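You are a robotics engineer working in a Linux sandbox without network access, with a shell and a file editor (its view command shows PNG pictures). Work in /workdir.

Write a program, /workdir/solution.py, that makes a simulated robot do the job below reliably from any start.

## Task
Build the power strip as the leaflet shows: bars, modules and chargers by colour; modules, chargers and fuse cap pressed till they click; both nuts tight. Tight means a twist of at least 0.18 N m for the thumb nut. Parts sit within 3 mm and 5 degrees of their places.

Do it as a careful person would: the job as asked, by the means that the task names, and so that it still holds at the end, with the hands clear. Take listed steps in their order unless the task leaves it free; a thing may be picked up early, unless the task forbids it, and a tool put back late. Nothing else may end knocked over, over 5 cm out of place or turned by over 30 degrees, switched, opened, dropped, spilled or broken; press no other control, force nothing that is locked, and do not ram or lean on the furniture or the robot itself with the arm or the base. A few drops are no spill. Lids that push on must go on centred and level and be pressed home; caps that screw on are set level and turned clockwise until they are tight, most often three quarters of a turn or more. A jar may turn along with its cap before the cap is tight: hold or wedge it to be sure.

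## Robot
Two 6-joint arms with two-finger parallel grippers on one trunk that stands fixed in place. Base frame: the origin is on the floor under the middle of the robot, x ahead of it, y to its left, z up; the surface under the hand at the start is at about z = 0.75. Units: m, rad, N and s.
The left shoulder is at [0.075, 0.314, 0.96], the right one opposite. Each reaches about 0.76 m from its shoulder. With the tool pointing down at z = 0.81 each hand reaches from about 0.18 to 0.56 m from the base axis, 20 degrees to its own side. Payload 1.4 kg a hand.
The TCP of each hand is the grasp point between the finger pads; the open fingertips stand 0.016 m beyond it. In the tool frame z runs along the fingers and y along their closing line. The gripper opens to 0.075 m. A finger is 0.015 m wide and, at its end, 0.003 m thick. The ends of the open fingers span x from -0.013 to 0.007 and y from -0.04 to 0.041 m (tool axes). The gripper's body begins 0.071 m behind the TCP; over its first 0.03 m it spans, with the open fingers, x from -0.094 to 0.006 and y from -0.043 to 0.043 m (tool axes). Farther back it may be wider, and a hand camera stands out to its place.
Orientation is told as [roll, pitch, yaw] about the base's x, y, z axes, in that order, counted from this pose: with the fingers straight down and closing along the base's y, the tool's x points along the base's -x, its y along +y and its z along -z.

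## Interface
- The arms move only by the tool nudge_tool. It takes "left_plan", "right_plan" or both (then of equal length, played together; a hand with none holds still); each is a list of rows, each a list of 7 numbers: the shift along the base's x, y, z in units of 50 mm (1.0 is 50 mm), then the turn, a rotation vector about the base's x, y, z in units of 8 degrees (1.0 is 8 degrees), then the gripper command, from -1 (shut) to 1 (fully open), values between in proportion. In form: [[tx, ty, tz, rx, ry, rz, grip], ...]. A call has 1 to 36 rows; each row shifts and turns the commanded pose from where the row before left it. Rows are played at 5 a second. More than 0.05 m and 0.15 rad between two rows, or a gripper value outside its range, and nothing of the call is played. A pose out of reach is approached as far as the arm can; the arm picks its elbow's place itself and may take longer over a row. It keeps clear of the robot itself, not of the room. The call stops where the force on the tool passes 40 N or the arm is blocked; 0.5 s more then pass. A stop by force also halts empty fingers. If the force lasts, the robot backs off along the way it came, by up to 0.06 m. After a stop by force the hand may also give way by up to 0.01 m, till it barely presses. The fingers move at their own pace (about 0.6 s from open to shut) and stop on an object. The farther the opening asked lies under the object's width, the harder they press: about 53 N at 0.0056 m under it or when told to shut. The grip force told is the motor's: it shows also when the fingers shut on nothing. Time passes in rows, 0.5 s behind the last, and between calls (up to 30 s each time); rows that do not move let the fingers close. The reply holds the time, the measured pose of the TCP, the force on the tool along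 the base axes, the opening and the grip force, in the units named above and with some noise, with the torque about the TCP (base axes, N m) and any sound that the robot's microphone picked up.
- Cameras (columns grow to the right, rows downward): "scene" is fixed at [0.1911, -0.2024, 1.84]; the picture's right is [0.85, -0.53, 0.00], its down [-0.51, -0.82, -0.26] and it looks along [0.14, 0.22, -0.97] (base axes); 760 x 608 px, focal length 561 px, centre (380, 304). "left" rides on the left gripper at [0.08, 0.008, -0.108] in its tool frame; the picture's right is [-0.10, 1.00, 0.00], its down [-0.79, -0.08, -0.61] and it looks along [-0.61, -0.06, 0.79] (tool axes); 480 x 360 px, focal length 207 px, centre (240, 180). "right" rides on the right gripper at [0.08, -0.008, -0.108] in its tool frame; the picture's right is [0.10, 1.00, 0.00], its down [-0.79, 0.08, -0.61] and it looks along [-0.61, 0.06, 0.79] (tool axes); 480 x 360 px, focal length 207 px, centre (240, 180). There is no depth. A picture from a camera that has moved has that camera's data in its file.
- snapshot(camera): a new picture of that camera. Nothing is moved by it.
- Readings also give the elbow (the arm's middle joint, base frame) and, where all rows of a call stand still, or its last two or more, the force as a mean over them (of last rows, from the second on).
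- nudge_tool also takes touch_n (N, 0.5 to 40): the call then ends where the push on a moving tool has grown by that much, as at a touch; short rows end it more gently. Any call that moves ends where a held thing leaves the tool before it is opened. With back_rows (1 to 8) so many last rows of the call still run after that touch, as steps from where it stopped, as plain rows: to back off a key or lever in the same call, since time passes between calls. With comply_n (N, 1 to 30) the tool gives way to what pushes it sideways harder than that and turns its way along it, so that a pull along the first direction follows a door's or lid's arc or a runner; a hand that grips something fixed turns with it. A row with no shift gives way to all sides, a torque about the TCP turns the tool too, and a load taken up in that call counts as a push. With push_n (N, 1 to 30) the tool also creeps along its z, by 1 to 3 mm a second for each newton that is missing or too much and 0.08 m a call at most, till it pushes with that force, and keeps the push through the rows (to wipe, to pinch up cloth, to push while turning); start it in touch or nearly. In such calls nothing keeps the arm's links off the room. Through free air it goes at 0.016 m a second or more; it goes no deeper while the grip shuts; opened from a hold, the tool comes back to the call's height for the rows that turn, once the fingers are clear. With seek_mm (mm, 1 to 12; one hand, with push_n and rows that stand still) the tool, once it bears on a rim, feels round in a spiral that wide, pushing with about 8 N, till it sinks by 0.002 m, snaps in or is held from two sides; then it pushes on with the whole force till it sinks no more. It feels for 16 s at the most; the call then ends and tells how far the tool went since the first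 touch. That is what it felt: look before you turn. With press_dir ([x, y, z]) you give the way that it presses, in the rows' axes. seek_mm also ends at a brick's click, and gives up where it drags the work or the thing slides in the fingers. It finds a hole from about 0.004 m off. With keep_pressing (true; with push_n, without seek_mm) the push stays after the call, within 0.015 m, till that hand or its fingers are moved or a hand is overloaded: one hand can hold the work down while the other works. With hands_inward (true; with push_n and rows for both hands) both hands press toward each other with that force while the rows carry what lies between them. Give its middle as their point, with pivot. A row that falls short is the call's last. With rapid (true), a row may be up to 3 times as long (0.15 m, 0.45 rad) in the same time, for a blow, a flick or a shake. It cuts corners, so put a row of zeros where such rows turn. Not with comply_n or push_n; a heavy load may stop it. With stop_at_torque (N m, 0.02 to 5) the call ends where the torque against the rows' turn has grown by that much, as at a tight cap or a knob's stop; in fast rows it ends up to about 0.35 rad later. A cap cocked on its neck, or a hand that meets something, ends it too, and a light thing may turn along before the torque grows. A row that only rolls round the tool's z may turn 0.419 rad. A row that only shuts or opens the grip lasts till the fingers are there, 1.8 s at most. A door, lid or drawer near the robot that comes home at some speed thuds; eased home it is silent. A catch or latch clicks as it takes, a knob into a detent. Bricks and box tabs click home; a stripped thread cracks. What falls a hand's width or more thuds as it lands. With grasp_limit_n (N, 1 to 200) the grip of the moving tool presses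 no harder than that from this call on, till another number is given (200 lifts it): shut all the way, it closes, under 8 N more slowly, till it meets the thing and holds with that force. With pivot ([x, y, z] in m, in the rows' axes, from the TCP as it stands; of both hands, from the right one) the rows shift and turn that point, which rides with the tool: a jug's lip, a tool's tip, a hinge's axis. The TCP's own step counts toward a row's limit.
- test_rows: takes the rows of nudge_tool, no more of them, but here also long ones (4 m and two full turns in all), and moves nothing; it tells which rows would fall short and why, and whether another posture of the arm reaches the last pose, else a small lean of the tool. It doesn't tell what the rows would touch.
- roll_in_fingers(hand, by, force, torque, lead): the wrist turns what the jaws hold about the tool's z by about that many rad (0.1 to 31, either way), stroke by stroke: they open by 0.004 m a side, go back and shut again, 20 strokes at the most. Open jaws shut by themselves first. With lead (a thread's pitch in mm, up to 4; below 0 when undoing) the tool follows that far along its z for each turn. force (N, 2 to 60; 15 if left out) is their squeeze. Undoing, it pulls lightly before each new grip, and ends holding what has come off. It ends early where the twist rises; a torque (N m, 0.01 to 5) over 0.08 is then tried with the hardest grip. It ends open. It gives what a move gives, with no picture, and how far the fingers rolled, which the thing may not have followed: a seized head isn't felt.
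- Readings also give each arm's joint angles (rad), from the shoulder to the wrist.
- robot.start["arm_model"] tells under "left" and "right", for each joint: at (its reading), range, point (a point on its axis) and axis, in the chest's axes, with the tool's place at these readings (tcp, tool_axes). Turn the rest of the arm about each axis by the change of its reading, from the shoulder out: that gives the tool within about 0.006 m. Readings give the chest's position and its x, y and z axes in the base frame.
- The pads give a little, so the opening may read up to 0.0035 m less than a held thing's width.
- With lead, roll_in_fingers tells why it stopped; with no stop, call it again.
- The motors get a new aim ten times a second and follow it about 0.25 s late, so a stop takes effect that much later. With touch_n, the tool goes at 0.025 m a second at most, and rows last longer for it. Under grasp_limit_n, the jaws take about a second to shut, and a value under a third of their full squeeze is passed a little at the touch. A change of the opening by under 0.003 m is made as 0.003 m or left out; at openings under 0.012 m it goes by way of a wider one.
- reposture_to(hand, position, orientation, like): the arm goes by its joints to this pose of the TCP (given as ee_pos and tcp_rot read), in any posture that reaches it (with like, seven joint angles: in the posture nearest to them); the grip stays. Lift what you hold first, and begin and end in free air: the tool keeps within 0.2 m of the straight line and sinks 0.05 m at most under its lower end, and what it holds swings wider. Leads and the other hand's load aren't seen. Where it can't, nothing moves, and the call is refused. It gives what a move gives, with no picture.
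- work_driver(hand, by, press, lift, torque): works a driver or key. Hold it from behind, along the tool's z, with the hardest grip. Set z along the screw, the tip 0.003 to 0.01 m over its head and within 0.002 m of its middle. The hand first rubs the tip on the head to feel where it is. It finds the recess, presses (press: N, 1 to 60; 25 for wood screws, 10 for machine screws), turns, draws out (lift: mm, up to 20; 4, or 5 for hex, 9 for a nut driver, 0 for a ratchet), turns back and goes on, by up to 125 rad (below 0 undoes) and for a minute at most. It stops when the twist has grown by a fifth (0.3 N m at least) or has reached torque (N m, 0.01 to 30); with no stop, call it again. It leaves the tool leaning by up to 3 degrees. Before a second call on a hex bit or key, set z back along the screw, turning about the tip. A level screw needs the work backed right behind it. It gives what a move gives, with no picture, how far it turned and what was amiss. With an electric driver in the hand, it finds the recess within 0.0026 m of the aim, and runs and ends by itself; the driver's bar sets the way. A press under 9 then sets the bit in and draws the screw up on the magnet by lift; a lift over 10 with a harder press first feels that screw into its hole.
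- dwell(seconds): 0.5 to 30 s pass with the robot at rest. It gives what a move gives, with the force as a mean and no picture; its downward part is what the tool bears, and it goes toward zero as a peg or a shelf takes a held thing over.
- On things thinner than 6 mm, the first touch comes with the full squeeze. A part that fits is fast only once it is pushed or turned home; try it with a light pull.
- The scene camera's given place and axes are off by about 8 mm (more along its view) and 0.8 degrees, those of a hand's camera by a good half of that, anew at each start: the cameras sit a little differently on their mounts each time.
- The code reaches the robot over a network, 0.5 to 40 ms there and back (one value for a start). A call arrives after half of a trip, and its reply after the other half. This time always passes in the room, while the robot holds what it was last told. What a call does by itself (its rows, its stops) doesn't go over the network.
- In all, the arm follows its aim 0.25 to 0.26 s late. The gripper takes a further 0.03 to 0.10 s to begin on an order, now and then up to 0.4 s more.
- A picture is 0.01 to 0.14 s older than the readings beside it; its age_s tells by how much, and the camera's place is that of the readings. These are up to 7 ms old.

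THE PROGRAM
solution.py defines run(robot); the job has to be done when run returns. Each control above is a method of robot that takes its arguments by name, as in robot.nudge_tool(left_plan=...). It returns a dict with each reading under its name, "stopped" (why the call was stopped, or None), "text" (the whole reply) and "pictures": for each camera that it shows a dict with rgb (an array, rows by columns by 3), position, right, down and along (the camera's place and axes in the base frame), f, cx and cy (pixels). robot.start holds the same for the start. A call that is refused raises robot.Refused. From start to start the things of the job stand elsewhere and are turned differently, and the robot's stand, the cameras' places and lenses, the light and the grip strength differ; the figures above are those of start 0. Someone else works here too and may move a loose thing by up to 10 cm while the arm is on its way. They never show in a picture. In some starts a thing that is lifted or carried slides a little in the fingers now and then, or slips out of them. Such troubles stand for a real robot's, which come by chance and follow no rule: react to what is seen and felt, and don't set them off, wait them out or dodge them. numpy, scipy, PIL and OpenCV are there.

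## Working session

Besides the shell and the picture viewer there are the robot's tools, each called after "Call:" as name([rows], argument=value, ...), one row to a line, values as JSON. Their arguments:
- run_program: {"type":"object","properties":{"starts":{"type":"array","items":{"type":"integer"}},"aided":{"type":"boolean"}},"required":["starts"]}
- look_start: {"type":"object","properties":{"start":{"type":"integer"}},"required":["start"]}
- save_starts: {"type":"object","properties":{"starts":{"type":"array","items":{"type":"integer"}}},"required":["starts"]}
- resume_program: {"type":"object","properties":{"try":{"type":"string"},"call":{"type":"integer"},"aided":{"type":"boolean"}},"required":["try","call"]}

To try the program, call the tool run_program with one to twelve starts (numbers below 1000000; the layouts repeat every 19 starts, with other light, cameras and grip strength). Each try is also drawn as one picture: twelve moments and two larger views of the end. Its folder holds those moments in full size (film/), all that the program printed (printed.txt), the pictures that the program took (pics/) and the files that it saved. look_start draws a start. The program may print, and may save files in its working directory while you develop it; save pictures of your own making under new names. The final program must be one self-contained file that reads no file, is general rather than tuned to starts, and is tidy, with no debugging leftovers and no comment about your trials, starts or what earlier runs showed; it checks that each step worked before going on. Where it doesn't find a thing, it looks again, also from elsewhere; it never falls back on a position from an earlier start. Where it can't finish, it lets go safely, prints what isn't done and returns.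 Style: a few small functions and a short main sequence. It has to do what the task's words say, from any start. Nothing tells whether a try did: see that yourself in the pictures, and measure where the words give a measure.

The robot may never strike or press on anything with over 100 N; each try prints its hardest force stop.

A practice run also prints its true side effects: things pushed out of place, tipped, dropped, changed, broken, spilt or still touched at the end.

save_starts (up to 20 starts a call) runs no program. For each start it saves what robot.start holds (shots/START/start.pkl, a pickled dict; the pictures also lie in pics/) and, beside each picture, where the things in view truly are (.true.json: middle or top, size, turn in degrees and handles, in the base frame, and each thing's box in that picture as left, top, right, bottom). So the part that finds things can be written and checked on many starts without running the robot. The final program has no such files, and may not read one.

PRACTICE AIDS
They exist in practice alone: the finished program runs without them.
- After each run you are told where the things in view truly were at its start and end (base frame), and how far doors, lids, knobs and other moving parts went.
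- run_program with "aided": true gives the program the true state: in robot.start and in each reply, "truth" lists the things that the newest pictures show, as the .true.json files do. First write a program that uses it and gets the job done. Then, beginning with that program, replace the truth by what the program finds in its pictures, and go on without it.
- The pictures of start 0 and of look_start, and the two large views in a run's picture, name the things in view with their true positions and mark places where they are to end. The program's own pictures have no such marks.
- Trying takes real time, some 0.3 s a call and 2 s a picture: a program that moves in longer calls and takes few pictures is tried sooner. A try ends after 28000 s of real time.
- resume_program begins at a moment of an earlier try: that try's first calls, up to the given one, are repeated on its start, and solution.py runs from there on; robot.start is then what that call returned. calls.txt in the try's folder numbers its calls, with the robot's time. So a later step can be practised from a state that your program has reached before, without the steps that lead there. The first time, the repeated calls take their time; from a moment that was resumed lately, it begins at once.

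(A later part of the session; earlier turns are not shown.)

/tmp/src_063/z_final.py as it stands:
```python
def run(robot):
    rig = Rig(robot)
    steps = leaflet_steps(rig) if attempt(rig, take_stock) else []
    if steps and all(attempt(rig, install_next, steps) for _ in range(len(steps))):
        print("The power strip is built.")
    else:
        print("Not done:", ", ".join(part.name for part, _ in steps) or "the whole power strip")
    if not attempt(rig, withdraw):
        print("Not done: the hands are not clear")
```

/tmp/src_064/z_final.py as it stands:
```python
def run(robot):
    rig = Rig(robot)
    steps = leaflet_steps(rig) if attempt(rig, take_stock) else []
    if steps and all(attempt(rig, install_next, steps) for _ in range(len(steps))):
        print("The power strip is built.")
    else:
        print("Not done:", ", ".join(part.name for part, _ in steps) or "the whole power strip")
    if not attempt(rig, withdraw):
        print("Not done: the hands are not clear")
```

Call:
run_program(starts=[240,241,242,243,244,245,246,247,248,249])

```text
start 240: the program ran to its end; ended at 90 s after 48 calls; force stops 0; side effects: none; picture: runs/064_start240/film.png
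truly, at the start (base frame, m): strip chassis middle [0.382, -0.025, 0.784], turned -86.0 degrees; brown bus bar middle [0.496, 0.162, 0.761], turned -87.0 degrees; green bus bar middle [0.55, 0.168, 0.759], turned -88.0 degrees; blue bus bar middle [0.463, 0.16, 0.761], turned -87.0 degrees; module deck middle [0.531, -0.27, 0.766], turned -79.0 degrees; face plate middle [0.256, -0.039, 0.764], turned -82.0 degrees; end block middle [0.295, -0.273, 0.76], turned 69.0 degrees; end block middle [0.411, -0.512, 0.76], turned 125.0 degrees; cartridge fuse middle [0.398, 0.307, 0.769], turned -87.0 degrees; fuse module middle [0.345, 0.313, 0.766], turned -94.0 degrees; lamp module middle [0.323, 0.231, 0.765], turned -92.0 degrees; white socket module middle [0.23, 0.32, 0.764], turned -83.0 degrees; red socket module middle [0.403, 0.227, 0.764], turned -88.0 degrees; blue socket module middle [0.25, 0.221, 0.764], turned 6.0 degrees; usb module middle [0.285, 0.41, 0.764], turned 9.0 degrees; thumb nut middle [0.299, -0.335, 0.758], turned -26.0 degrees
truly, at the end (base frame, m): strip chassis middle [0.382, -0.025, 0.784], turned -86.0 degrees; brown bus bar middle [0.496, 0.162, 0.761], turned -87.0 degrees; green bus bar middle [0.55, 0.168, 0.759], turned -88.0 degrees; blue bus bar middle [0.463, 0.16, 0.761], turned -87.0 degrees; module deck middle [0.531, -0.27, 0.766], turned -79.0 degrees; face plate middle [0.256, -0.039, 0.764], turned -82.0 degrees; end block middle [0.295, -0.273, 0.76], turned 69.0 degrees; end block middle [0.411, -0.512, 0.76], turned 125.0 degrees; cartridge fuse middle [0.398, 0.307, 0.769], turned -87.0 degrees; fuse module middle [0.345, 0.313, 0.766], turned -94.0 degrees; lamp module middle [0.323, 0.231, 0.765], turned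 -92.0 degrees; white socket module middle [0.23, 0.32, 0.764], turned -83.0 degrees; red socket module middle [0.403, 0.227, 0.764], turned -88.0 degrees; blue socket module middle [0.25, 0.221, 0.764], turned 6.0 degrees; usb module middle [0.285, 0.41, 0.764], turned 9.0 degrees; thumb nut middle [0.299, -0.335, 0.758], turned -26.0 degrees
EXC NameError("name 'score' is not defined")

start 241: the program ran to its end; ended at 86 s after 48 calls; force stops 0; side effects: none; picture: runs/064_start241/film.png
truly, at the start (base frame, m): strip chassis middle [0.388, -0.029, 0.784], turned -87.0 degrees; brown bus bar middle [0.496, 0.162, 0.761], turned -87.0 degrees; green bus bar middle [0.585, 0.119, 0.759], turned -95.0 degrees; blue bus bar middle [0.463, 0.16, 0.761], turned -87.0 degrees; module deck middle [0.512, -0.228, 0.766], turned -89.0 degrees; face plate middle [0.28, -0.027, 0.764], turned -88.0 degrees; end block middle [0.274, -0.348, 0.76], turned 143.0 degrees; end block middle [0.329, -0.432, 0.76], turned -175.0 degrees; fuse module middle [0.317, 0.34, 0.766], turned -91.0 degrees; lamp module middle [0.324, 0.236, 0.765], turned -77.0 degrees; white socket module middle [0.223, 0.295, 0.764], turned -21.0 degrees; red socket module middle [0.402, 0.222, 0.764], turned -94.0 degrees; blue socket module middle [0.25, 0.225, 0.764], turned -78.0 degrees; usb module middle [0.253, 0.395, 0.764], turned -174.0 degrees; thumb nut middle [0.427, -0.391, 0.758], turned -132.0 degrees; thumb nut middle [0.281, -0.463, 0.758], turned -134.0 degrees
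truly, at the end (base frame, m): strip chassis middle [0.388, -0.029, 0.784], turned -87.0 degrees; brown bus bar middle [0.496, 0.162, 0.761], turned -87.0 degrees; green bus bar middle [0.585, 0.119, 0.759], turned -95.0 degrees; blue bus bar middle [0.463, 0.16, 0.761], turned -87.0 degrees; module deck middle [0.512, -0.228, 0.766], turned -89.0 degrees; face plate middle [0.28, -0.027, 0.764], turned -88.0 degrees; end block middle [0.274, -0.348, 0.76], turned 143.0 degrees; end block middle [0.329, -0.432, 0.76], turned -175.0 degrees; cartridge fuse middle [0.398, 0.307, 0.769], turned -87.0 degrees; fuse module middle [0.317, 0.34, 0.766], turned -91.0 degrees; lamp module middle [0.324, 0.236, 0.765], turned -77.0 degrees; white socket module middle [0.223, 0.295, 0.764], turned -21.0 degrees; red socket module middle [0.402, 0.222, 0.764], turned -94.0 degrees; blue socket module middle [0.25, 0.225, 0.764], turned -78.0 degrees; usb module middle [0.253, 0.395, 0.764], turned -174.0 degrees; thumb nut middle [0.427, -0.391, 0.758], turned -132.0 degrees
EXC NameError("name 'score' is not defined")

start 242: the program ran to its end; ended at 85 s after 48 calls; force stops 0; side effects: none; picture: runs/064_start242/film.png
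truly, at the start (base frame, m): strip chassis middle [0.438, -0.079, 0.784], turned -87.0 degrees; brown bus bar middle [0.546, 0.112, 0.761], turned -87.0 degrees; green bus bar middle [0.6, 0.087, 0.76], turned -95.0 degrees; blue bus bar middle [0.513, 0.11, 0.761], turned -87.0 degrees; module deck middle [0.582, -0.284, 0.766], turned -89.0 degrees; face plate middle [0.309, -0.13, 0.764], turned -86.0 degrees; end block middle [0.333, -0.42, 0.76], turned -42.0 degrees; end block middle [0.325, -0.551, 0.76], turned 32.0 degrees; fuse module middle [0.306, 0.227, 0.766], turned -67.0 degrees; lamp module middle [0.385, 0.21, 0.765], turned -106.0 degrees; white socket module middle [0.292, 0.324, 0.764], turned 56.0 degrees; red socket module middle [0.452, 0.178, 0.764], turned 2.0 degrees; blue socket module middle [0.299, 0.116, 0.764], turned -112.0 degrees; usb module middle [0.42, 0.343, 0.764], turned -43.0 degrees; thumb nut middle [0.516, -0.558, 0.758], turned -10.0 degrees; thumb nut middle [0.426, -0.548, 0.758], turned -3.0 degrees
truly, at the end (base frame, m): strip chassis middle [0.438, -0.079, 0.784], turned -87.0 degrees; brown bus bar middle [0.546, 0.112, 0.761], turned -87.0 degrees; green bus bar middle [0.6, 0.087, 0.76], turned -95.0 degrees; blue bus bar middle [0.513, 0.11, 0.761], turned -87.0 degrees; module deck middle [0.582, -0.284, 0.766], turned -89.0 degrees; face plate middle [0.309, -0.13, 0.764], turned -86.0 degrees; end block middle [0.333, -0.42, 0.76], turned -42.0 degrees; end block middle [0.325, -0.551, 0.76], turned 32.0 degrees; cartridge fuse middle [0.448, 0.257, 0.769], turned -87.0 degrees; fuse module middle [0.306, 0.227, 0.766], turned -67.0 degrees; lamp module middle [0.385, 0.21, 0.765], turned -106.0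 degrees; white socket module middle [0.292, 0.324, 0.764], turned 56.0 degrees; red socket module middle [0.452, 0.178, 0.764], turned 2.0 degrees; blue socket module middle [0.299, 0.116, 0.764], turned -112.0 degrees; usb module middle [0.42, 0.343, 0.764], turned -43.0 degrees; thumb nut middle [0.516, -0.558, 0.758], turned -10.0 degrees
EXC NameError("name 'score' is not defined")

start 243: the program ran to its end; ended at 92 s after 48 calls; force stops 0; side effects: none; picture: runs/064_start243/film.png
truly, at the start (base frame, m): strip chassis middle [0.382, 0.035, 0.784], turned -85.0 degrees; brown bus bar middle [0.496, 0.212, 0.761], turned -87.0 degrees; green bus bar middle [0.54, 0.209, 0.761], turned -94.0 degrees; blue bus bar middle [0.463, 0.21, 0.761], turned -87.0 degrees; module deck middle [0.522, -0.147, 0.766], turned -93.0 degrees; face plate middle [0.273, 0.015, 0.764], turned -87.0 degrees; end block middle [0.29, -0.279, 0.76], turned 171.0 degrees; end block middle [0.287, -0.4, 0.76], turned -129.0 degrees; cartridge fuse middle [0.398, 0.357, 0.769], turned -87.0 degrees; fuse module middle [0.332, 0.348, 0.766], turned -84.0 degrees; lamp module middle [0.343, 0.279, 0.765], turned -82.0 degrees; white socket module middle [0.237, 0.353, 0.764], turned 129.0 degrees; red socket module middle [0.407, 0.298, 0.764], turned -95.0 degrees; blue socket module middle [0.249, 0.25, 0.764], turned -110.0 degrees; usb module middle [0.425, 0.44, 0.764], turned -12.0 degrees; thumb nut middle [0.407, -0.448, 0.758], turned -169.0 degrees
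truly, at the end (base frame, m): strip chassis middle [0.382, 0.035, 0.784], turned -85.0 degrees; brown bus bar middle [0.496, 0.212, 0.761], turned -87.0 degrees; green bus bar middle [0.54, 0.209, 0.761], turned -94.0 degrees; blue bus bar middle [0.463, 0.21, 0.761], turned -87.0 degrees; module deck middle [0.522, -0.147, 0.766], turned -93.0 degrees; face plate middle [0.273, 0.015, 0.764], turned -87.0 degrees; end block middle [0.29, -0.279, 0.76], turned 171.0 degrees; end block middle [0.287, -0.4, 0.76], turned -129.0 degrees; cartridge fuse middle [0.398, 0.357, 0.769], turned -87.0 degrees; fuse module middle [0.332, 0.348, 0.766], turned -84.0 degrees; lamp module middle [0.343, 0.279, 0.765], turned -82.0 degrees; white socket module middle [0.237, 0.353, 0.764], turned 129.0 degrees; red socket module middle [0.407, 0.298, 0.764], turned -95.0 degrees; blue socket module middle [0.249, 0.25, 0.764], turned -110.0 degrees; usb module middle [0.425, 0.44, 0.764], turned -12.0 degrees; thumb nut middle [0.407, -0.448, 0.758], turned -169.0 degrees
EXC NameError("name 'score' is not defined")

start 244: the program ran to its end; ended at 87 s after 48 calls; force stops 0; side effects: none; picture: runs/064_start244/film.png
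truly, at the start (base frame, m): strip chassis middle [0.48, 0.046, 0.784], turned -87.0 degrees; brown bus bar middle [0.596, 0.262, 0.761], turned -87.0 degrees; green bus bar middle [0.629, 0.264, 0.761], turned -87.0 degrees; blue bus bar middle [0.563, 0.26, 0.761], turned -87.0 degrees; module deck middle [0.617, -0.132, 0.766], turned -87.0 degrees; face plate middle [0.373, 0.065, 0.764], turned -87.0 degrees; end block middle [0.367, -0.322, 0.76], turned 156.0 degrees; end block middle [0.367, -0.172, 0.76], turned -96.0 degrees; fuse module middle [0.401, 0.388, 0.766], turned -90.0 degrees; lamp module middle [0.43, 0.3, 0.765], turned -89.0 degrees; white socket module middle [0.323, 0.412, 0.764], turned 2.0 degrees; red socket module middle [0.498, 0.316, 0.764], turned -75.0 degrees; blue socket module middle [0.317, 0.34, 0.764], turned -87.0 degrees; usb module middle [0.406, 0.49, 0.764], turned -85.0 degrees; thumb nut middle [0.619, -0.378, 0.758], turned -70.0 degrees; thumb nut middle [0.54, -0.271, 0.758], turned 121.0 degrees
truly, at the end (base frame, m): strip chassis middle [0.48, 0.046, 0.784], turned -87.0 degrees; brown bus bar middle [0.596, 0.262, 0.761], turned -87.0 degrees; green bus bar middle [0.629, 0.264, 0.761], turned -87.0 degrees; blue bus bar middle [0.563, 0.26, 0.761], turned -87.0 degrees; module deck middle [0.617, -0.132, 0.766], turned -87.0 degrees; face plate middle [0.373, 0.065, 0.764], turned -87.0 degrees; end block middle [0.367, -0.322, 0.76], turned 156.0 degrees; end block middle [0.367, -0.172, 0.76], turned -96.0 degrees; cartridge fuse middle [0.498, 0.407, 0.769], turned -87.0 degrees; fuse module middle [0.401, 0.388, 0.766], turned -90.0 degrees; lamp module middle [0.43, 0.3, 0.765], turned -89.0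 degrees; white socket module middle [0.323, 0.412, 0.764], turned 2.0 degrees; red socket module middle [0.498, 0.316, 0.764], turned -75.0 degrees; blue socket module middle [0.317, 0.34, 0.764], turned -87.0 degrees; usb module middle [0.406, 0.49, 0.764], turned -85.0 degrees; thumb nut middle [0.619, -0.378, 0.758], turned -70.0 degrees
EXC NameError("name 'score' is not defined")

start 245: the program ran to its end; ended at 88 s after 48 calls; force stops 0; side effects: none; picture: runs/064_start245/film.png
truly, at the start (base frame, m): strip chassis middle [0.388, -0.079, 0.784], turned -87.0 degrees; brown bus bar middle [0.496, 0.112, 0.761], turned -87.0 degrees; green bus bar middle [0.559, 0.079, 0.759], turned -94.0 degrees; blue bus bar middle [0.463, 0.11, 0.761], turned -87.0 degrees; module deck middle [0.516, -0.287, 0.766], turned -87.0 degrees; face plate middle [0.249, -0.086, 0.764], turned -84.0 degrees; end block middle [0.28, -0.406, 0.76], turned 104.0 degrees; end block middle [0.276, -0.544, 0.76], turned -1.0 degrees; cartridge fuse middle [0.398, 0.257, 0.769], turned -87.0 degrees; fuse module middle [0.44, 0.312, 0.766], turned 102.0 degrees; lamp module middle [0.328, 0.181, 0.765], turned -77.0 degrees; white socket module middle [0.224, 0.311, 0.764], turned 91.0 degrees; red socket module middle [0.395, 0.176, 0.764], turned -84.0 degrees; blue socket module middle [0.254, 0.187, 0.764], turned -97.0 degrees; usb module middle [0.25, 0.382, 0.764], turned 140.0 degrees; thumb nut middle [0.719, -0.216, 0.758], turned 177.0 degrees
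truly, at the end (base frame, m): strip chassis middle [0.388, -0.079, 0.784], turned -87.0 degrees; brown bus bar middle [0.496, 0.112, 0.761], turned -87.0 degrees; green bus bar middle [0.559, 0.079, 0.759], turned -94.0 degrees; blue bus bar middle [0.463, 0.11, 0.761], turned -87.0 degrees; module deck middle [0.516, -0.287, 0.766], turned -87.0 degrees; face plate middle [0.249, -0.086, 0.764], turned -84.0 degrees; end block middle [0.28, -0.406, 0.76], turned 104.0 degrees; end block middle [0.276, -0.544, 0.76], turned -1.0 degrees; cartridge fuse middle [0.398, 0.257, 0.769], turned -87.0 degrees; fuse module middle [0.44, 0.312, 0.766], turned 102.0 degrees; lamp module middle [0.328, 0.181, 0.765], turned -77.0 degrees; white socket module middle [0.224, 0.311, 0.764], turned 91.0 degrees; red socket module middle [0.395, 0.176, 0.764], turned -84.0 degrees; blue socket module middle [0.254, 0.187, 0.764], turned -97.0 degrees; usb module middle [0.25, 0.382, 0.764], turned 140.0 degrees; thumb nut middle [0.719, -0.216, 0.758], turned 177.0 degrees
EXC NameError("name 'score' is not defined")

start 246: the program ran to its end; ended at 87 s after 48 calls; force stops 0; side effects: none; picture: runs/064_start246/film.png
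truly, at the start (base frame, m): strip chassis middle [0.538, -0.029, 0.784], turned -87.0 degrees; brown bus bar middle [0.646, 0.162, 0.761], turned -87.0 degrees; green bus bar middle [0.711, 0.187, 0.759], turned -82.0 degrees; blue bus bar middle [0.613, 0.16, 0.761], turned -87.0 degrees; module deck middle [0.665, -0.227, 0.766], turned -93.0 degrees; face plate middle [0.414, -0.07, 0.764], turned -86.0 degrees; end block middle [0.399, -0.334, 0.76], turned -16.0 degrees; end block middle [0.407, -0.458, 0.76], turned 21.0 degrees; cartridge fuse middle [0.548, 0.307, 0.769], turned -87.0 degrees; fuse module middle [0.51, 0.358, 0.766], turned -109.0 degrees; lamp module middle [0.401, 0.243, 0.765], turned -86.0 degrees; white socket module middle [0.372, 0.32, 0.764], turned 121.0 degrees; red socket module middle [0.537, 0.217, 0.764], turned -2.0 degrees; blue socket module middle [0.377, 0.168, 0.764], turned -150.0 degrees; usb module middle [0.518, 0.463, 0.764], turned -156.0 degrees; thumb nut middle [0.574, -0.327, 0.758], turned -77.0 degrees
truly, at the end (base frame, m): strip chassis middle [0.538, -0.029, 0.784], turned -87.0 degrees; brown bus bar middle [0.646, 0.162, 0.761], turned -87.0 degrees; green bus bar middle [0.711, 0.187, 0.759], turned -82.0 degrees; blue bus bar middle [0.613, 0.16, 0.761], turned -87.0 degrees; module deck middle [0.665, -0.227, 0.766], turned -93.0 degrees; face plate middle [0.414, -0.07, 0.764], turned -86.0 degrees; end block middle [0.399, -0.334, 0.76], turned -16.0 degrees; end block middle [0.407, -0.458, 0.76], turned 21.0 degrees; cartridge fuse middle [0.548, 0.307, 0.769], turned -87.0 degrees; fuse module middle [0.51, 0.358, 0.766], turned -109.0 degrees; lamp module middle [0.401, 0.243, 0.765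], turned -86.0 degrees; white socket module middle [0.372, 0.32, 0.764], turned 121.0 degrees; red socket module middle [0.537, 0.217, 0.764], turned -2.0 degrees; blue socket module middle [0.377, 0.168, 0.764], turned -150.0 degrees; usb module middle [0.518, 0.463, 0.764], turned -156.0 degrees; thumb nut middle [0.574, -0.327, 0.758], turned -77.0 degrees
EXC NameError("name 'score' is not defined")

start 247: the program ran to its end; ended at 91 s after 48 calls; force stops 0; side effects: none; picture: runs/064_start247/film.png
truly, at the start (base frame, m): strip chassis middle [0.388, 0.122, 0.784], turned -87.0 degrees; brown bus bar middle [0.576, 0.296, 0.759], turned -89.0 degrees; green bus bar middle [0.529, 0.314, 0.761], turned -87.0 degrees; blue bus bar middle [0.463, 0.31, 0.761], turned -87.0 degrees; module deck middle [0.517, -0.082, 0.766], turned -87.0 degrees; face plate middle [0.284, 0.111, 0.764], turned -86.0 degrees; end block middle [0.284, -0.13, 0.76], turned -94.0 degrees; end block middle [0.309, -0.353, 0.76], turned -137.0 degrees; cartridge fuse middle [0.398, 0.457, 0.769], turned -87.0 degrees; fuse module middle [0.312, 0.491, 0.766], turned -101.0 degrees; lamp module middle [0.322, 0.386, 0.765], turned -96.0 degrees; white socket module middle [0.217, 0.502, 0.764], turned 0.0 degrees; red socket module middle [0.403, 0.38, 0.764], turned -71.0 degrees; blue socket module middle [0.247, 0.415, 0.764], turned 38.0 degrees; usb module middle [0.317, 0.575, 0.764], turned 4.0 degrees; thumb nut middle [0.261, -0.281, 0.758], turned 49.0 degrees
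truly, at the end (base frame, m): strip chassis middle [0.388, 0.122, 0.784], turned -87.0 degrees; brown bus bar middle [0.576, 0.296, 0.759], turned -89.0 degrees; green bus bar middle [0.529, 0.314, 0.761], turned -87.0 degrees; blue bus bar middle [0.463, 0.31, 0.761], turned -87.0 degrees; module deck middle [0.517, -0.082, 0.766], turned -87.0 degrees; face plate middle [0.284, 0.111, 0.764], turned -86.0 degrees; end block middle [0.284, -0.13, 0.76], turned -94.0 degrees; end block middle [0.309, -0.353, 0.76], turned -137.0 degrees; cartridge fuse middle [0.398, 0.457, 0.769], turned -87.0 degrees; fuse module middle [0.312, 0.491, 0.766], turned -101.0 degrees; lamp module middle [0.322, 0.386, 0.765], turned -96.0 degrees; white socket module middle [0.217, 0.502, 0.764], turned 0.0 degrees; red socket module middle [0.403, 0.38, 0.764], turned -71.0 degrees; blue socket module middle [0.247, 0.415, 0.764], turned 38.0 degrees; usb module middle [0.317, 0.575, 0.764], turned 4.0 degrees; thumb nut middle [0.261, -0.281, 0.758], turned 49.0 degrees
EXC NameError("name 'score' is not defined")

start 248: the program ran to its end; ended at 83 s after 48 calls; force stops 0; side effects: none; picture: runs/064_start248/film.png
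truly, at the start (base frame, m): strip chassis middle [0.538, -0.029, 0.784], turned -87.0 degrees; brown bus bar middle [0.646, 0.162, 0.761], turned -87.0 degrees; green bus bar middle [0.679, 0.164, 0.761], turned -87.0 degrees; blue bus bar middle [0.613, 0.16, 0.761], turned -87.0 degrees; module deck middle [0.669, -0.192, 0.766], turned -91.0 degrees; face plate middle [0.398, -0.034, 0.764], turned -84.0 degrees; end block middle [0.415, -0.278, 0.76], turned 153.0 degrees; end block middle [0.659, -0.435, 0.76], turned -161.0 degrees; cartridge fuse middle [0.548, 0.307, 0.769], turned -87.0 degrees; fuse module middle [0.436, 0.306, 0.766], turned -79.0 degrees; lamp module middle [0.477, 0.236, 0.765], turned -167.0 degrees; white socket module middle [0.453, 0.374, 0.764], turned -83.0 degrees; red socket module middle [0.546, 0.254, 0.764], turned -78.0 degrees; blue socket module middle [0.385, 0.213, 0.764], turned -64.0 degrees; usb module middle [0.531, 0.388, 0.764], turned -131.0 degrees; thumb nut middle [0.573, -0.317, 0.758], turned -107.0 degrees
truly, at the end (base frame, m): strip chassis middle [0.538, -0.029, 0.784], turned -87.0 degrees; brown bus bar middle [0.646, 0.162, 0.761], turned -87.0 degrees; green bus bar middle [0.679, 0.164, 0.761], turned -87.0 degrees; blue bus bar middle [0.613, 0.16, 0.761], turned -87.0 degrees; module deck middle [0.669, -0.192, 0.766], turned -91.0 degrees; face plate middle [0.398, -0.034, 0.764], turned -84.0 degrees; end block middle [0.415, -0.278, 0.76], turned 153.0 degrees; end block middle [0.659, -0.435, 0.76], turned -161.0 degrees; cartridge fuse middle [0.548, 0.307, 0.769], turned -87.0 degrees; fuse module middle [0.436, 0.306, 0.766], turned -79.0 degrees; lamp module middle [0.477, 0.236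, 0.765], turned -167.0 degrees; white socket module middle [0.453, 0.374, 0.764], turned -83.0 degrees; red socket module middle [0.546, 0.254, 0.764], turned -78.0 degrees; blue socket module middle [0.385, 0.213, 0.764], turned -64.0 degrees; usb module middle [0.531, 0.388, 0.764], turned -131.0 degrees; thumb nut middle [0.573, -0.317, 0.758], turned -107.0 degrees
EXC NameError("name 'score' is not defined")

start 249: the program ran to its end; ended at 87 s after 48 calls; force stops 0; side effects: none; picture: runs/064_start249/film.png
truly, at the start (base frame, m): strip chassis middle [0.388, -0.029, 0.784], turned -87.0 degrees; brown bus bar middle [0.496, 0.162, 0.761], turned -87.0 degrees; green bus bar middle [0.529, 0.164, 0.761], turned -87.0 degrees; blue bus bar middle [0.463, 0.16, 0.761], turned -87.0 degrees; module deck middle [0.541, -0.195, 0.766], turned -94.0 degrees; face plate middle [0.253, -0.08, 0.764], turned -82.0 degrees; end block middle [0.358, -0.256, 0.761], turned -93.0 degrees; end block middle [0.331, -0.453, 0.76], turned 4.0 degrees; cartridge fuse middle [0.398, 0.307, 0.769], turned -87.0 degrees; fuse module middle [0.246, 0.267, 0.766], turned -74.0 degrees; lamp module middle [0.314, 0.272, 0.765], turned -81.0 degrees; white socket module middle [0.227, 0.366, 0.764], turned 22.0 degrees; red socket module middle [0.399, 0.227, 0.764], turned -87.0 degrees; blue socket module middle [0.248, 0.178, 0.764], turned 59.0 degrees; usb module middle [0.414, 0.467, 0.764], turned 73.0 degrees; thumb nut middle [0.296, -0.369, 0.758], turned -33.0 degrees
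truly, at the end (base frame, m): strip chassis middle [0.388, -0.029, 0.784], turned -87.0 degrees; brown bus bar middle [0.496, 0.162, 0.761], turned -87.0 degrees; green bus bar middle [0.529, 0.164, 0.761], turned -87.0 degrees; blue bus bar middle [0.463, 0.16, 0.761], turned -87.0 degrees; module deck middle [0.541, -0.195, 0.766], turned -94.0 degrees; face plate middle [0.253, -0.08, 0.764], turned -82.0 degrees; end block middle [0.358, -0.256, 0.761], turned -93.0 degrees; end block middle [0.331, -0.453, 0.76], turned 4.0 degrees; cartridge fuse middle [0.398, 0.307, 0.769], turned -87.0 degrees; fuse module middle [0.246, 0.267, 0.766], turned -74.0 degrees; lamp module middle [0.314, 0.272, 0.765], turned -81.0 degrees; white socket module middle [0.227, 0.366, 0.764], turned 22.0 degrees; red socket module middle [0.399, 0.227, 0.764], turned -87.0 degrees; blue socket module middle [0.248, 0.178, 0.764], turned 59.0 degrees; usb module middle [0.414, 0.467, 0.764], turned 73.0 degrees; thumb nut middle [0.296, -0.369, 0.758], turned -33.0 degrees
EXC NameError("name 'score' is not defined")
```

```bash
cd /workdir; ./sm 064 | sed -E 's/; the commanded pose is now th[e ]*//g; s/:s22//g'
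```

```text
== 240 L12 #48: NameError: name 'score' is not defined. Did you mean: 'bore'?
== 241 L13 #48: NameError: name 'score' is not defined. Did you mean: 'bore'?
== 242 L14 #48: NameError: name 'score' is not defined. Did you mean: 'bore'?
== 243 L15 #48: NameError: name 'score' is not defined. Did you mean: 'bore'?
== 244 L16 #48: NameError: name 'score' is not defined. Did you mean: 'bore'?
== 245 L17 #48: NameError: name 'score' is not defined. Did you mean: 'bore'?
== 246 L18 #48: NameError: name 'score' is not defined. Did you mean: 'bore'?
== 247 L0 #48: NameError: name 'score' is not defined. Did you mean: 'bore'?
== 248 L1 #48: NameError: name 'score' is not defined. Did you mean: 'bore'?
== 249 L2 #48: NameError: name 'score' is not defined. Did you mean: 'bore'?
```

```bash
cd /workdir && export OMP_NUM_THREADS=1 && cat >> build.py <<'E'
import symtable,builtins
top=symtable.symtable(out,'s','exec'); known={s.get_name() for s in top.get_symbols() if s.is_assigned() or s.is_imported() or s.is_namespace()}|set(dir(builtins))
def walk(t):
    for s in t.get_symbols():
        if s.is_global() and s.is_referenced() and s.get_name() not in known: print('UNDEFINED',t.get_name(),s.get_name())
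    for c in t.get_children(): walk(c)
walk(top)
E
python3 build.py; grep -n "score.*#D" src/h_find.py
```

```text
UNDEFINED find_leaflet score
244:        note("discover", "leaflet", [round(float(score), 2)])  #D
```

```bash
cd /workdir && export OMP_NUM_THREADS=1 && sed -i '244d' src/h_find.py && python3 build.py src/z_final.py /tmp/final.py --final && python3 build.py && rm -rf /tmp/src_064 && cp -r src /tmp/src_065; rm -rf runs/064*/shots.pkl
```

```text
(no output)
```

Call:
run_program(starts=[259,260,261,262,263,264,265,266,267,268])

```text
start 259: the program ran to its end; ended at 1693 s after 1243 calls; force stops 0; side effects: none; picture: runs/065_start259/film.png
truly, at the start (base frame, m): strip chassis middle [0.382, -0.025, 0.784], turned -86.0 degrees; brown bus bar middle [0.496, 0.162, 0.761], turned -87.0 degrees; green bus bar middle [0.55, 0.168, 0.759], turned -88.0 degrees; blue bus bar middle [0.463, 0.16, 0.761], turned -87.0 degrees; module deck middle [0.531, -0.27, 0.766], turned -79.0 degrees; face plate middle [0.256, -0.039, 0.764], turned -82.0 degrees; end block middle [0.295, -0.273, 0.76], turned 69.0 degrees; end block middle [0.411, -0.512, 0.76], turned 125.0 degrees; cartridge fuse middle [0.398, 0.307, 0.769], turned -87.0 degrees; fuse module middle [0.345, 0.313, 0.766], turned -94.0 degrees; lamp module middle [0.323, 0.231, 0.765], turned -92.0 degrees; white socket module middle [0.23, 0.32, 0.764], turned -83.0 degrees; red socket module middle [0.403, 0.227, 0.764], turned -88.0 degrees; blue socket module middle [0.25, 0.221, 0.764], turned 6.0 degrees; usb module middle [0.285, 0.41, 0.764], turned 9.0 degrees; thumb nut middle [0.299, -0.335, 0.758], turned -26.0 degrees
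truly, at the end (base frame, m): strip chassis middle [0.382, -0.025, 0.784], turned -87.0 degrees; module deck middle [0.381, -0.025, 0.782], turned -87.0 degrees; face plate middle [0.382, -0.025, 0.805], turned -86.0 degrees; end block middle [0.371, 0.146, 0.793], turned 94.0 degrees; end block middle [0.392, -0.196, 0.793], turned -87.0 degrees; fuse module middle [0.374, 0.1, 0.799], turned -86.0 degrees; lamp module middle [0.377, 0.05, 0.799], turned -87.0 degrees; white socket module middle [0.38, 0.0, 0.797], turned -87.0 degrees; red socket module middle [0.383, -0.05, 0.797], turned -86.0 degrees; blue socket module middle [0.386, -0.1, 0.797], turned -87.0 degrees; usb module middle [0.389, -0.15, 0.797], turned -87.0 degrees; thumb nut middle [0.371, 0.147, 0.815], turned 100.0 degrees; thumb nut middle [0.392, -0.197, 0.815], turned 10.0 degrees; fuse cap middle [0.374, 0.1, 0.823], turned -24.0 degrees; white test charger middle [0.38, 0.0, 0.825], turned -86.0 degrees; red test charger middle [0.383, -0.05, 0.825], turned -86.0 degrees
left 0 []

start 260: the program ran to its end; ended at 1932 s after 1475 calls; force stops 0; side effects: none; picture: runs/065_start260/film.png
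truly, at the start (base frame, m): strip chassis middle [0.388, -0.029, 0.784], turned -87.0 degrees; brown bus bar middle [0.496, 0.162, 0.761], turned -87.0 degrees; green bus bar middle [0.585, 0.119, 0.759], turned -95.0 degrees; blue bus bar middle [0.463, 0.16, 0.761], turned -87.0 degrees; module deck middle [0.512, -0.228, 0.766], turned -89.0 degrees; face plate middle [0.28, -0.027, 0.764], turned -88.0 degrees; end block middle [0.274, -0.348, 0.76], turned 143.0 degrees; end block middle [0.329, -0.432, 0.76], turned -175.0 degrees; cartridge fuse middle [0.398, 0.307, 0.769], turned -87.0 degrees; fuse module middle [0.317, 0.34, 0.766], turned -91.0 degrees; lamp module middle [0.324, 0.236, 0.765], turned -77.0 degrees; white socket module middle [0.223, 0.295, 0.764], turned -21.0 degrees; red socket module middle [0.402, 0.222, 0.764], turned -94.0 degrees; blue socket module middle [0.25, 0.225, 0.764], turned -78.0 degrees; usb module middle [0.253, 0.395, 0.764], turned -174.0 degrees; thumb nut middle [0.427, -0.391, 0.758], turned -132.0 degrees
truly, at the end (base frame, m): strip chassis middle [0.388, -0.028, 0.784], turned -87.0 degrees; brown bus bar middle [0.369, -0.031, 0.767], turned -87.0 degrees; module deck middle [0.389, -0.029, 0.782], turned -87.0 degrees; face plate middle [0.389, -0.029, 0.805], turned -87.0 degrees; end block middle [0.379, 0.143, 0.793], turned -87.0 degrees; end block middle [0.396, -0.201, 0.793], turned -88.0 degrees; fuse module middle [0.383, 0.096, 0.799], turned -87.0 degrees; lamp module middle [0.385, 0.046, 0.799], turned -87.0 degrees; white socket module middle [0.387, -0.004, 0.797], turned -88.0 degrees; red socket module middle [0.39, -0.054, 0.797], turned -87.0 degrees; blue socket module middle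 [0.392, -0.104, 0.797], turned -87.0 degrees; usb module middle [0.395, -0.154, 0.797], turned 92.0 degrees; thumb nut middle [0.38, 0.143, 0.815], turned -76.0 degrees; thumb nut middle [0.396, -0.2, 0.815], turned -81.0 degrees; fuse cap middle [0.383, 0.096, 0.823], turned 169.0 degrees; white test charger middle [0.387, -0.004, 0.825], turned -87.0 degrees
left 0 []

start 261: the program ran to its end; ended at 1863 s after 1319 calls; force stops 0; side effects: none; picture: runs/065_start261/film.png
truly, at the start (base frame, m): strip chassis middle [0.438, -0.079, 0.784], turned -87.0 degrees; brown bus bar middle [0.546, 0.112, 0.761], turned -87.0 degrees; green bus bar middle [0.6, 0.087, 0.76], turned -95.0 degrees; blue bus bar middle [0.513, 0.11, 0.761], turned -87.0 degrees; module deck middle [0.582, -0.284, 0.766], turned -89.0 degrees; face plate middle [0.309, -0.13, 0.764], turned -86.0 degrees; end block middle [0.333, -0.42, 0.76], turned -42.0 degrees; end block middle [0.325, -0.551, 0.76], turned 32.0 degrees; fuse module middle [0.306, 0.227, 0.766], turned -67.0 degrees; lamp module middle [0.385, 0.21, 0.765], turned -106.0 degrees; white socket module middle [0.292, 0.324, 0.764], turned 56.0 degrees; red socket module middle [0.452, 0.178, 0.764], turned 2.0 degrees; blue socket module middle [0.299, 0.116, 0.764], turned -112.0 degrees; usb module middle [0.42, 0.343, 0.764], turned -43.0 degrees; thumb nut middle [0.516, -0.558, 0.758], turned -10.0 degrees; thumb nut middle [0.426, -0.548, 0.758], turned -3.0 degrees
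truly, at the end (base frame, m): strip chassis middle [0.438, -0.079, 0.784], turned -87.0 degrees; brown bus bar middle [0.419, -0.081, 0.767], turned -87.0 degrees; module deck middle [0.438, -0.078, 0.782], turned -87.0 degrees; face plate middle [0.438, -0.078, 0.805], turned -87.0 degrees; end block middle [0.429, 0.093, 0.793], turned 94.0 degrees; end block middle [0.446, -0.25, 0.793], turned 93.0 degrees; fuse module middle [0.432, 0.046, 0.799], turned -88.0 degrees; lamp module middle [0.434, -0.004, 0.799], turned -87.0 degrees; white socket module middle [0.437, -0.054, 0.797], turned -87.0 degrees; red socket module middle [0.439, -0.103, 0.797], turned -88.0 degrees; blue socket module middle [0.442, -0.153, 0.797], turned -87.0 degrees; usb module middle [0.444, -0.203, 0.797], turned 93.0 degrees; thumb nut middle [0.446, -0.251, 0.815], turned 85.0 degrees; thumb nut middle [0.429, 0.093, 0.815], turned 81.0 degrees; fuse cap middle [0.432, 0.046, 0.823], turned -75.0 degrees; white test charger middle [0.437, -0.054, 0.825], turned -87.0 degrees
Trouble: grey module: the arm was stopped
Trouble: green module: the arm was stopped
left 0 []

start 262: the program ran to its end; ended at 2004 s after 1362 calls; force stops 0; side effects: none; picture: runs/065_start262/film.png
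truly, at the start (base frame, m): strip chassis middle [0.382, 0.035, 0.784], turned -85.0 degrees; brown bus bar middle [0.496, 0.212, 0.761], turned -87.0 degrees; green bus bar middle [0.54, 0.209, 0.761], turned -94.0 degrees; blue bus bar middle [0.463, 0.21, 0.761], turned -87.0 degrees; module deck middle [0.522, -0.147, 0.766], turned -93.0 degrees; face plate middle [0.273, 0.015, 0.764], turned -87.0 degrees; end block middle [0.29, -0.279, 0.76], turned 171.0 degrees; end block middle [0.287, -0.4, 0.76], turned -129.0 degrees; cartridge fuse middle [0.398, 0.357, 0.769], turned -87.0 degrees; fuse module middle [0.332, 0.348, 0.766], turned -84.0 degrees; lamp module middle [0.343, 0.279, 0.765], turned -82.0 degrees; white socket module middle [0.237, 0.353, 0.764], turned 129.0 degrees; red socket module middle [0.407, 0.298, 0.764], turned -95.0 degrees; blue socket module middle [0.249, 0.25, 0.764], turned -110.0 degrees; usb module middle [0.425, 0.44, 0.764], turned -12.0 degrees; thumb nut middle [0.407, -0.448, 0.758], turned -169.0 degrees
truly, at the end (base frame, m): strip chassis middle [0.383, 0.035, 0.784], turned -85.0 degrees; module deck middle [0.382, 0.035, 0.782], turned -85.0 degrees; face plate middle [0.382, 0.036, 0.805], turned -85.0 degrees; end block middle [0.367, 0.206, 0.793], turned -85.0 degrees; end block middle [0.397, -0.136, 0.793], turned -85.0 degrees; fuse module middle [0.372, 0.16, 0.799], turned -85.0 degrees; lamp module middle [0.376, 0.11, 0.799], turned -85.0 degrees; white socket module middle [0.38, 0.06, 0.797], turned 94.0 degrees; red socket module middle [0.384, 0.01, 0.797], turned -85.0 degrees; blue socket module middle [0.388, -0.039, 0.797], turned -85.0 degrees; usb module middle [0.393, -0.089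, 0.797], turned -85.0 degrees; thumb nut middle [0.397, -0.136, 0.815], turned -154.0 degrees; thumb nut middle [0.368, 0.206, 0.815], turned 20.0 degrees; fuse cap middle [0.372, 0.16, 0.823], turned -99.0 degrees; white test charger middle [0.38, 0.06, 0.825], turned 96.0 degrees; red test charger middle [0.384, 0.01, 0.826], turned -84.0 degrees
Trouble: white module: the arm was stopped
Trouble: white module: the arm was stopped
Trouble: white module: the arm was stopped
left 0 []

start 263: the program ran to its end; ended at 1825 s after 1304 calls; force stops 0; side effects: none; picture: runs/065_start263/film.png
truly, at the start (base frame, m): strip chassis middle [0.48, 0.046, 0.784], turned -87.0 degrees; brown bus bar middle [0.596, 0.262, 0.761], turned -87.0 degrees; green bus bar middle [0.629, 0.264, 0.761], turned -87.0 degrees; blue bus bar middle [0.563, 0.26, 0.761], turned -87.0 degrees; module deck middle [0.617, -0.132, 0.766], turned -87.0 degrees; face plate middle [0.373, 0.065, 0.764], turned -87.0 degrees; end block middle [0.367, -0.322, 0.76], turned 156.0 degrees; end block middle [0.367, -0.172, 0.76], turned -96.0 degrees; cartridge fuse middle [0.498, 0.407, 0.769], turned -87.0 degrees; fuse module middle [0.401, 0.388, 0.766], turned -90.0 degrees; lamp module middle [0.43, 0.3, 0.765], turned -89.0 degrees; white socket module middle [0.323, 0.412, 0.764], turned 2.0 degrees; red socket module middle [0.498, 0.316, 0.764], turned -75.0 degrees; blue socket module middle [0.317, 0.34, 0.764], turned -87.0 degrees; usb module middle [0.406, 0.49, 0.764], turned -85.0 degrees; thumb nut middle [0.619, -0.378, 0.758], turned -70.0 degrees
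truly, at the end (base frame, m): strip chassis middle [0.479, 0.045, 0.784], turned -87.0 degrees; module deck middle [0.479, 0.045, 0.782], turned -87.0 degrees; face plate middle [0.479, 0.045, 0.805], turned -87.0 degrees; end block middle [0.486, -0.126, 0.793], turned -87.0 degrees; end block middle [0.471, 0.217, 0.793], turned -88.0 degrees; fuse module middle [0.473, 0.169, 0.799], turned -87.0 degrees; lamp module middle [0.476, 0.12, 0.799], turned 92.0 degrees; white socket module middle [0.478, 0.07, 0.797], turned -87.0 degrees; red socket module middle [0.48, 0.02, 0.797], turned -88.0 degrees; blue socket module middle [0.482, -0.03, 0.797], turned -88.0 degrees; usb module middle [0.484, -0.08, 0.797], turned 92.0 degrees; thumb nut middle [0.487, -0.127, 0.815], turned -65.0 degrees; thumb nut middle [0.472, 0.217, 0.815], turned -133.0 degrees; fuse cap middle [0.473, 0.169, 0.823], turned 165.0 degrees; white test charger middle [0.478, 0.069, 0.825], turned -87.0 degrees; red test charger middle [0.48, 0.02, 0.826], turned -86.0 degrees
Trouble: blue bar: the hand cannot get there
Trouble: blue module: the arm was stopped
left 0 []

start 264: the program ran to its end; ended at 1816 s after 1338 calls; force stops 0; side effects: none; picture: runs/065_start264/film.png
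truly, at the start (base frame, m): strip chassis middle [0.388, -0.079, 0.784], turned -87.0 degrees; brown bus bar middle [0.496, 0.112, 0.761], turned -87.0 degrees; green bus bar middle [0.559, 0.079, 0.759], turned -94.0 degrees; blue bus bar middle [0.463, 0.11, 0.761], turned -87.0 degrees; module deck middle [0.516, -0.287, 0.766], turned -87.0 degrees; face plate middle [0.249, -0.086, 0.764], turned -84.0 degrees; end block middle [0.28, -0.406, 0.76], turned 104.0 degrees; end block middle [0.276, -0.544, 0.76], turned -1.0 degrees; cartridge fuse middle [0.398, 0.257, 0.769], turned -87.0 degrees; fuse module middle [0.44, 0.312, 0.766], turned 102.0 degrees; lamp module middle [0.328, 0.181, 0.765], turned -77.0 degrees; white socket module middle [0.224, 0.311, 0.764], turned 91.0 degrees; red socket module middle [0.395, 0.176, 0.764], turned -84.0 degrees; blue socket module middle [0.254, 0.187, 0.764], turned -97.0 degrees; usb module middle [0.25, 0.382, 0.764], turned 140.0 degrees; thumb nut middle [0.719, -0.216, 0.758], turned 177.0 degrees
truly, at the end (base frame, m): strip chassis middle [0.388, -0.079, 0.784], turned -87.0 degrees; brown bus bar middle [0.369, -0.081, 0.767], turned -87.0 degrees; module deck middle [0.387, -0.079, 0.782], turned -87.0 degrees; face plate middle [0.388, -0.079, 0.805], turned 93.0 degrees; end block middle [0.379, 0.092, 0.793], turned -86.0 degrees; end block middle [0.396, -0.25, 0.793], turned 93.0 degrees; fuse module middle [0.381, 0.045, 0.799], turned 93.0 degrees; lamp module middle [0.384, -0.005, 0.799], turned -87.0 degrees; white socket module middle [0.386, -0.054, 0.797], turned 93.0 degrees; red socket module middle [0.389, -0.104, 0.797], turned -88.0 degrees; blue socket module middle [0.391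, -0.154, 0.797], turned -87.0 degrees; usb module middle [0.394, -0.204, 0.797], turned 93.0 degrees; thumb nut middle [0.379, 0.093, 0.815], turned 156.0 degrees; thumb nut middle [0.397, -0.251, 0.815], turned -173.0 degrees; fuse cap middle [0.381, 0.045, 0.823], turned -174.0 degrees; white test charger middle [0.386, -0.055, 0.825], turned -87.0 degrees
Trouble: black module: it is not where it was
left 0 []

start 265: the program ran to its end; ended at 1769 s after 1219 calls; force stops 0; side effects: none; picture: runs/065_start265/film.png
truly, at the start (base frame, m): strip chassis middle [0.538, -0.029, 0.784], turned -87.0 degrees; brown bus bar middle [0.646, 0.162, 0.761], turned -87.0 degrees; green bus bar middle [0.711, 0.187, 0.759], turned -82.0 degrees; blue bus bar middle [0.613, 0.16, 0.761], turned -87.0 degrees; module deck middle [0.665, -0.227, 0.766], turned -93.0 degrees; face plate middle [0.414, -0.07, 0.764], turned -86.0 degrees; end block middle [0.399, -0.334, 0.76], turned -16.0 degrees; end block middle [0.407, -0.458, 0.76], turned 21.0 degrees; fuse module middle [0.51, 0.358, 0.766], turned -109.0 degrees; lamp module middle [0.401, 0.243, 0.765], turned -86.0 degrees; white socket module middle [0.372, 0.32, 0.764], turned 121.0 degrees; red socket module middle [0.537, 0.217, 0.764], turned -2.0 degrees; blue socket module middle [0.377, 0.168, 0.764], turned -150.0 degrees; usb module middle [0.518, 0.463, 0.764], turned -156.0 degrees; thumb nut middle [0.574, -0.327, 0.758], turned -77.0 degrees; thumb nut middle [0.49, -0.253, 0.758], turned -94.0 degrees
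truly, at the end (base frame, m): strip chassis middle [0.537, -0.029, 0.784], turned -87.0 degrees; brown bus bar middle [0.518, -0.031, 0.767], turned -87.0 degrees; module deck middle [0.538, -0.03, 0.782], turned -87.0 degrees; face plate middle [0.537, -0.03, 0.805], turned -88.0 degrees; end block middle [0.529, 0.143, 0.793], turned -87.0 degrees; end block middle [0.544, -0.201, 0.793], turned -87.0 degrees; fuse module middle [0.532, 0.095, 0.799], turned -88.0 degrees; lamp module middle [0.534, 0.045, 0.799], turned -88.0 degrees; white socket module middle [0.537, -0.005, 0.797], turned 92.0 degrees; red socket module middle [0.539, -0.055, 0.797], turned 93.0 degrees; blue socket module middle [0.541, -0.105, 0.797], turned -87.0 degrees; usb module middle [0.543, -0.155, 0.797], turned -87.0 degrees; thumb nut middle [0.545, -0.201, 0.815], turned -85.0 degrees; thumb nut middle [0.529, 0.143, 0.815], turned -66.0 degrees; fuse cap middle [0.532, 0.095, 0.823], turned 27.0 degrees; white test charger middle [0.537, -0.005, 0.825], turned -88.0 degrees
Trouble: red module: it is not where it was
left 0 []

start 266: the program ran to its end; ended at 1770 s after 1271 calls; force stops 0; side effects: none; picture: runs/065_start266/film.png
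truly, at the start (base frame, m): strip chassis middle [0.388, 0.122, 0.784], turned -87.0 degrees; brown bus bar middle [0.576, 0.296, 0.759], turned -89.0 degrees; green bus bar middle [0.529, 0.314, 0.761], turned -87.0 degrees; blue bus bar middle [0.463, 0.31, 0.761], turned -87.0 degrees; module deck middle [0.517, -0.082, 0.766], turned -87.0 degrees; face plate middle [0.284, 0.111, 0.764], turned -86.0 degrees; end block middle [0.284, -0.13, 0.76], turned -94.0 degrees; end block middle [0.309, -0.353, 0.76], turned -137.0 degrees; fuse module middle [0.312, 0.491, 0.766], turned -101.0 degrees; lamp module middle [0.322, 0.386, 0.765], turned -96.0 degrees; white socket module middle [0.217, 0.502, 0.764], turned 0.0 degrees; red socket module middle [0.403, 0.379, 0.764], turned -71.0 degrees; blue socket module middle [0.247, 0.415, 0.764], turned 38.0 degrees; usb module middle [0.317, 0.575, 0.764], turned 4.0 degrees; thumb nut middle [0.26, -0.281, 0.758], turned 48.0 degrees; thumb nut middle [0.289, -0.228, 0.758], turned -80.0 degrees
truly, at the end (base frame, m): strip chassis middle [0.388, 0.122, 0.784], turned -87.0 degrees; module deck middle [0.388, 0.121, 0.782], turned -87.0 degrees; face plate middle [0.388, 0.121, 0.805], turned -87.0 degrees; end block middle [0.378, 0.293, 0.793], turned -87.0 degrees; end block middle [0.396, -0.05, 0.793], turned -87.0 degrees; fuse module middle [0.381, 0.246, 0.799], turned -87.0 degrees; lamp module middle [0.384, 0.196, 0.799], turned 93.0 degrees; white socket module middle [0.387, 0.146, 0.797], turned -87.0 degrees; red socket module middle [0.389, 0.096, 0.797], turned -87.0 degrees; blue socket module middle [0.392, 0.046, 0.797], turned -87.0 degrees; usb module middle [0.394, -0.003, 0.797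], turned -87.0 degrees; thumb nut middle [0.397, -0.05, 0.815], turned 8.0 degrees; thumb nut middle [0.379, 0.293, 0.815], turned -21.0 degrees; fuse cap middle [0.381, 0.246, 0.823], turned -157.0 degrees; white test charger middle [0.386, 0.147, 0.825], turned -87.0 degrees; red test charger middle [0.389, 0.096, 0.825], turned -86.0 degrees
Trouble: blue charger: the hand cannot get there
left 0 []

start 267: the program ran to its end; ended at 1892 s after 1287 calls; force stops 0; side effects: none; picture: runs/065_start267/film.png
truly, at the start (base frame, m): strip chassis middle [0.538, -0.029, 0.784], turned -87.0 degrees; brown bus bar middle [0.646, 0.162, 0.761], turned -87.0 degrees; green bus bar middle [0.679, 0.164, 0.761], turned -87.0 degrees; blue bus bar middle [0.613, 0.16, 0.761], turned -87.0 degrees; module deck middle [0.669, -0.192, 0.766], turned -91.0 degrees; face plate middle [0.398, -0.034, 0.764], turned -84.0 degrees; end block middle [0.415, -0.278, 0.76], turned 153.0 degrees; end block middle [0.659, -0.435, 0.76], turned -161.0 degrees; cartridge fuse middle [0.548, 0.307, 0.769], turned -87.0 degrees; fuse module middle [0.436, 0.306, 0.766], turned -79.0 degrees; lamp module middle [0.477, 0.236, 0.765], turned -167.0 degrees; white socket module middle [0.453, 0.374, 0.764], turned -83.0 degrees; red socket module middle [0.546, 0.254, 0.764], turned -78.0 degrees; blue socket module middle [0.385, 0.213, 0.764], turned -64.0 degrees; usb module middle [0.531, 0.388, 0.764], turned -131.0 degrees; thumb nut middle [0.573, -0.317, 0.758], turned -107.0 degrees
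truly, at the end (base frame, m): strip chassis middle [0.537, -0.029, 0.784], turned -87.0 degrees; brown bus bar middle [0.518, -0.031, 0.767], turned -87.0 degrees; module deck middle [0.537, -0.029, 0.782], turned -87.0 degrees; face plate middle [0.537, -0.028, 0.805], turned 93.0 degrees; end block middle [0.529, 0.143, 0.793], turned 93.0 degrees; end block middle [0.546, -0.201, 0.793], turned -88.0 degrees; fuse module middle [0.531, 0.096, 0.799], turned -87.0 degrees; lamp module middle [0.533, 0.046, 0.799], turned 93.0 degrees; white socket module middle [0.536, -0.004, 0.797], turned 93.0 degrees; red socket module middle [0.538, -0.054, 0.797], turned -87.0 degrees; blue socket module middle [0.541, -0.104, 0.797], turned -87.0 degrees; usb module middle [0.544, -0.154, 0.797], turned -88.0 degrees; thumb nut middle [0.528, 0.143, 0.815], turned -47.0 degrees; thumb nut middle [0.545, -0.201, 0.815], turned -78.0 degrees; fuse cap middle [0.531, 0.096, 0.823], turned 166.0 degrees; white test charger middle [0.536, -0.005, 0.825], turned -88.0 degrees
Trouble: white charger: the arm was stopped
left 0 []

start 268: the program ran to its end; ended at 1739 s after 1304 calls; force stops 0; side effects: none; picture: runs/065_start268/film.png
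truly, at the start (base frame, m): strip chassis middle [0.388, -0.029, 0.784], turned -87.0 degrees; brown bus bar middle [0.496, 0.162, 0.761], turned -87.0 degrees; green bus bar middle [0.529, 0.164, 0.761], turned -87.0 degrees; blue bus bar middle [0.463, 0.16, 0.761], turned -87.0 degrees; module deck middle [0.541, -0.195, 0.766], turned -94.0 degrees; face plate middle [0.253, -0.08, 0.764], turned -82.0 degrees; end block middle [0.358, -0.256, 0.761], turned -93.0 degrees; end block middle [0.331, -0.453, 0.76], turned 4.0 degrees; cartridge fuse middle [0.398, 0.307, 0.769], turned -87.0 degrees; fuse module middle [0.246, 0.267, 0.766], turned -74.0 degrees; lamp module middle [0.314, 0.272, 0.765], turned -81.0 degrees; white socket module middle [0.227, 0.366, 0.764], turned 22.0 degrees; red socket module middle [0.399, 0.227, 0.764], turned -87.0 degrees; blue socket module middle [0.248, 0.178, 0.764], turned 59.0 degrees; usb module middle [0.414, 0.467, 0.764], turned 73.0 degrees; thumb nut middle [0.296, -0.369, 0.758], turned -33.0 degrees
truly, at the end (base frame, m): strip chassis middle [0.388, -0.029, 0.784], turned -87.0 degrees; module deck middle [0.389, -0.029, 0.782], turned -87.0 degrees; face plate middle [0.388, -0.029, 0.805], turned -87.0 degrees; end block middle [0.379, 0.143, 0.793], turned -86.0 degrees; end block middle [0.396, -0.2, 0.793], turned 93.0 degrees; fuse module middle [0.382, 0.096, 0.799], turned -87.0 degrees; lamp module middle [0.385, 0.046, 0.799], turned -87.0 degrees; white socket module middle [0.387, -0.004, 0.797], turned -87.0 degrees; red socket module middle [0.39, -0.054, 0.797], turned -87.0 degrees; blue socket module middle [0.393, -0.104, 0.797], turned -87.0 degrees; usb module middle [0.395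, -0.153, 0.797], turned -87.0 degrees; thumb nut middle [0.397, -0.2, 0.815], turned 11.0 degrees; thumb nut middle [0.379, 0.143, 0.815], turned -124.0 degrees; fuse cap middle [0.382, 0.096, 0.823], turned -176.0 degrees; white test charger middle [0.387, -0.004, 0.825], turned -87.0 degrees; red test charger middle [0.39, -0.054, 0.825], turned -86.0 degrees
Trouble: white charger: the hand cannot get there
left 0 []
```

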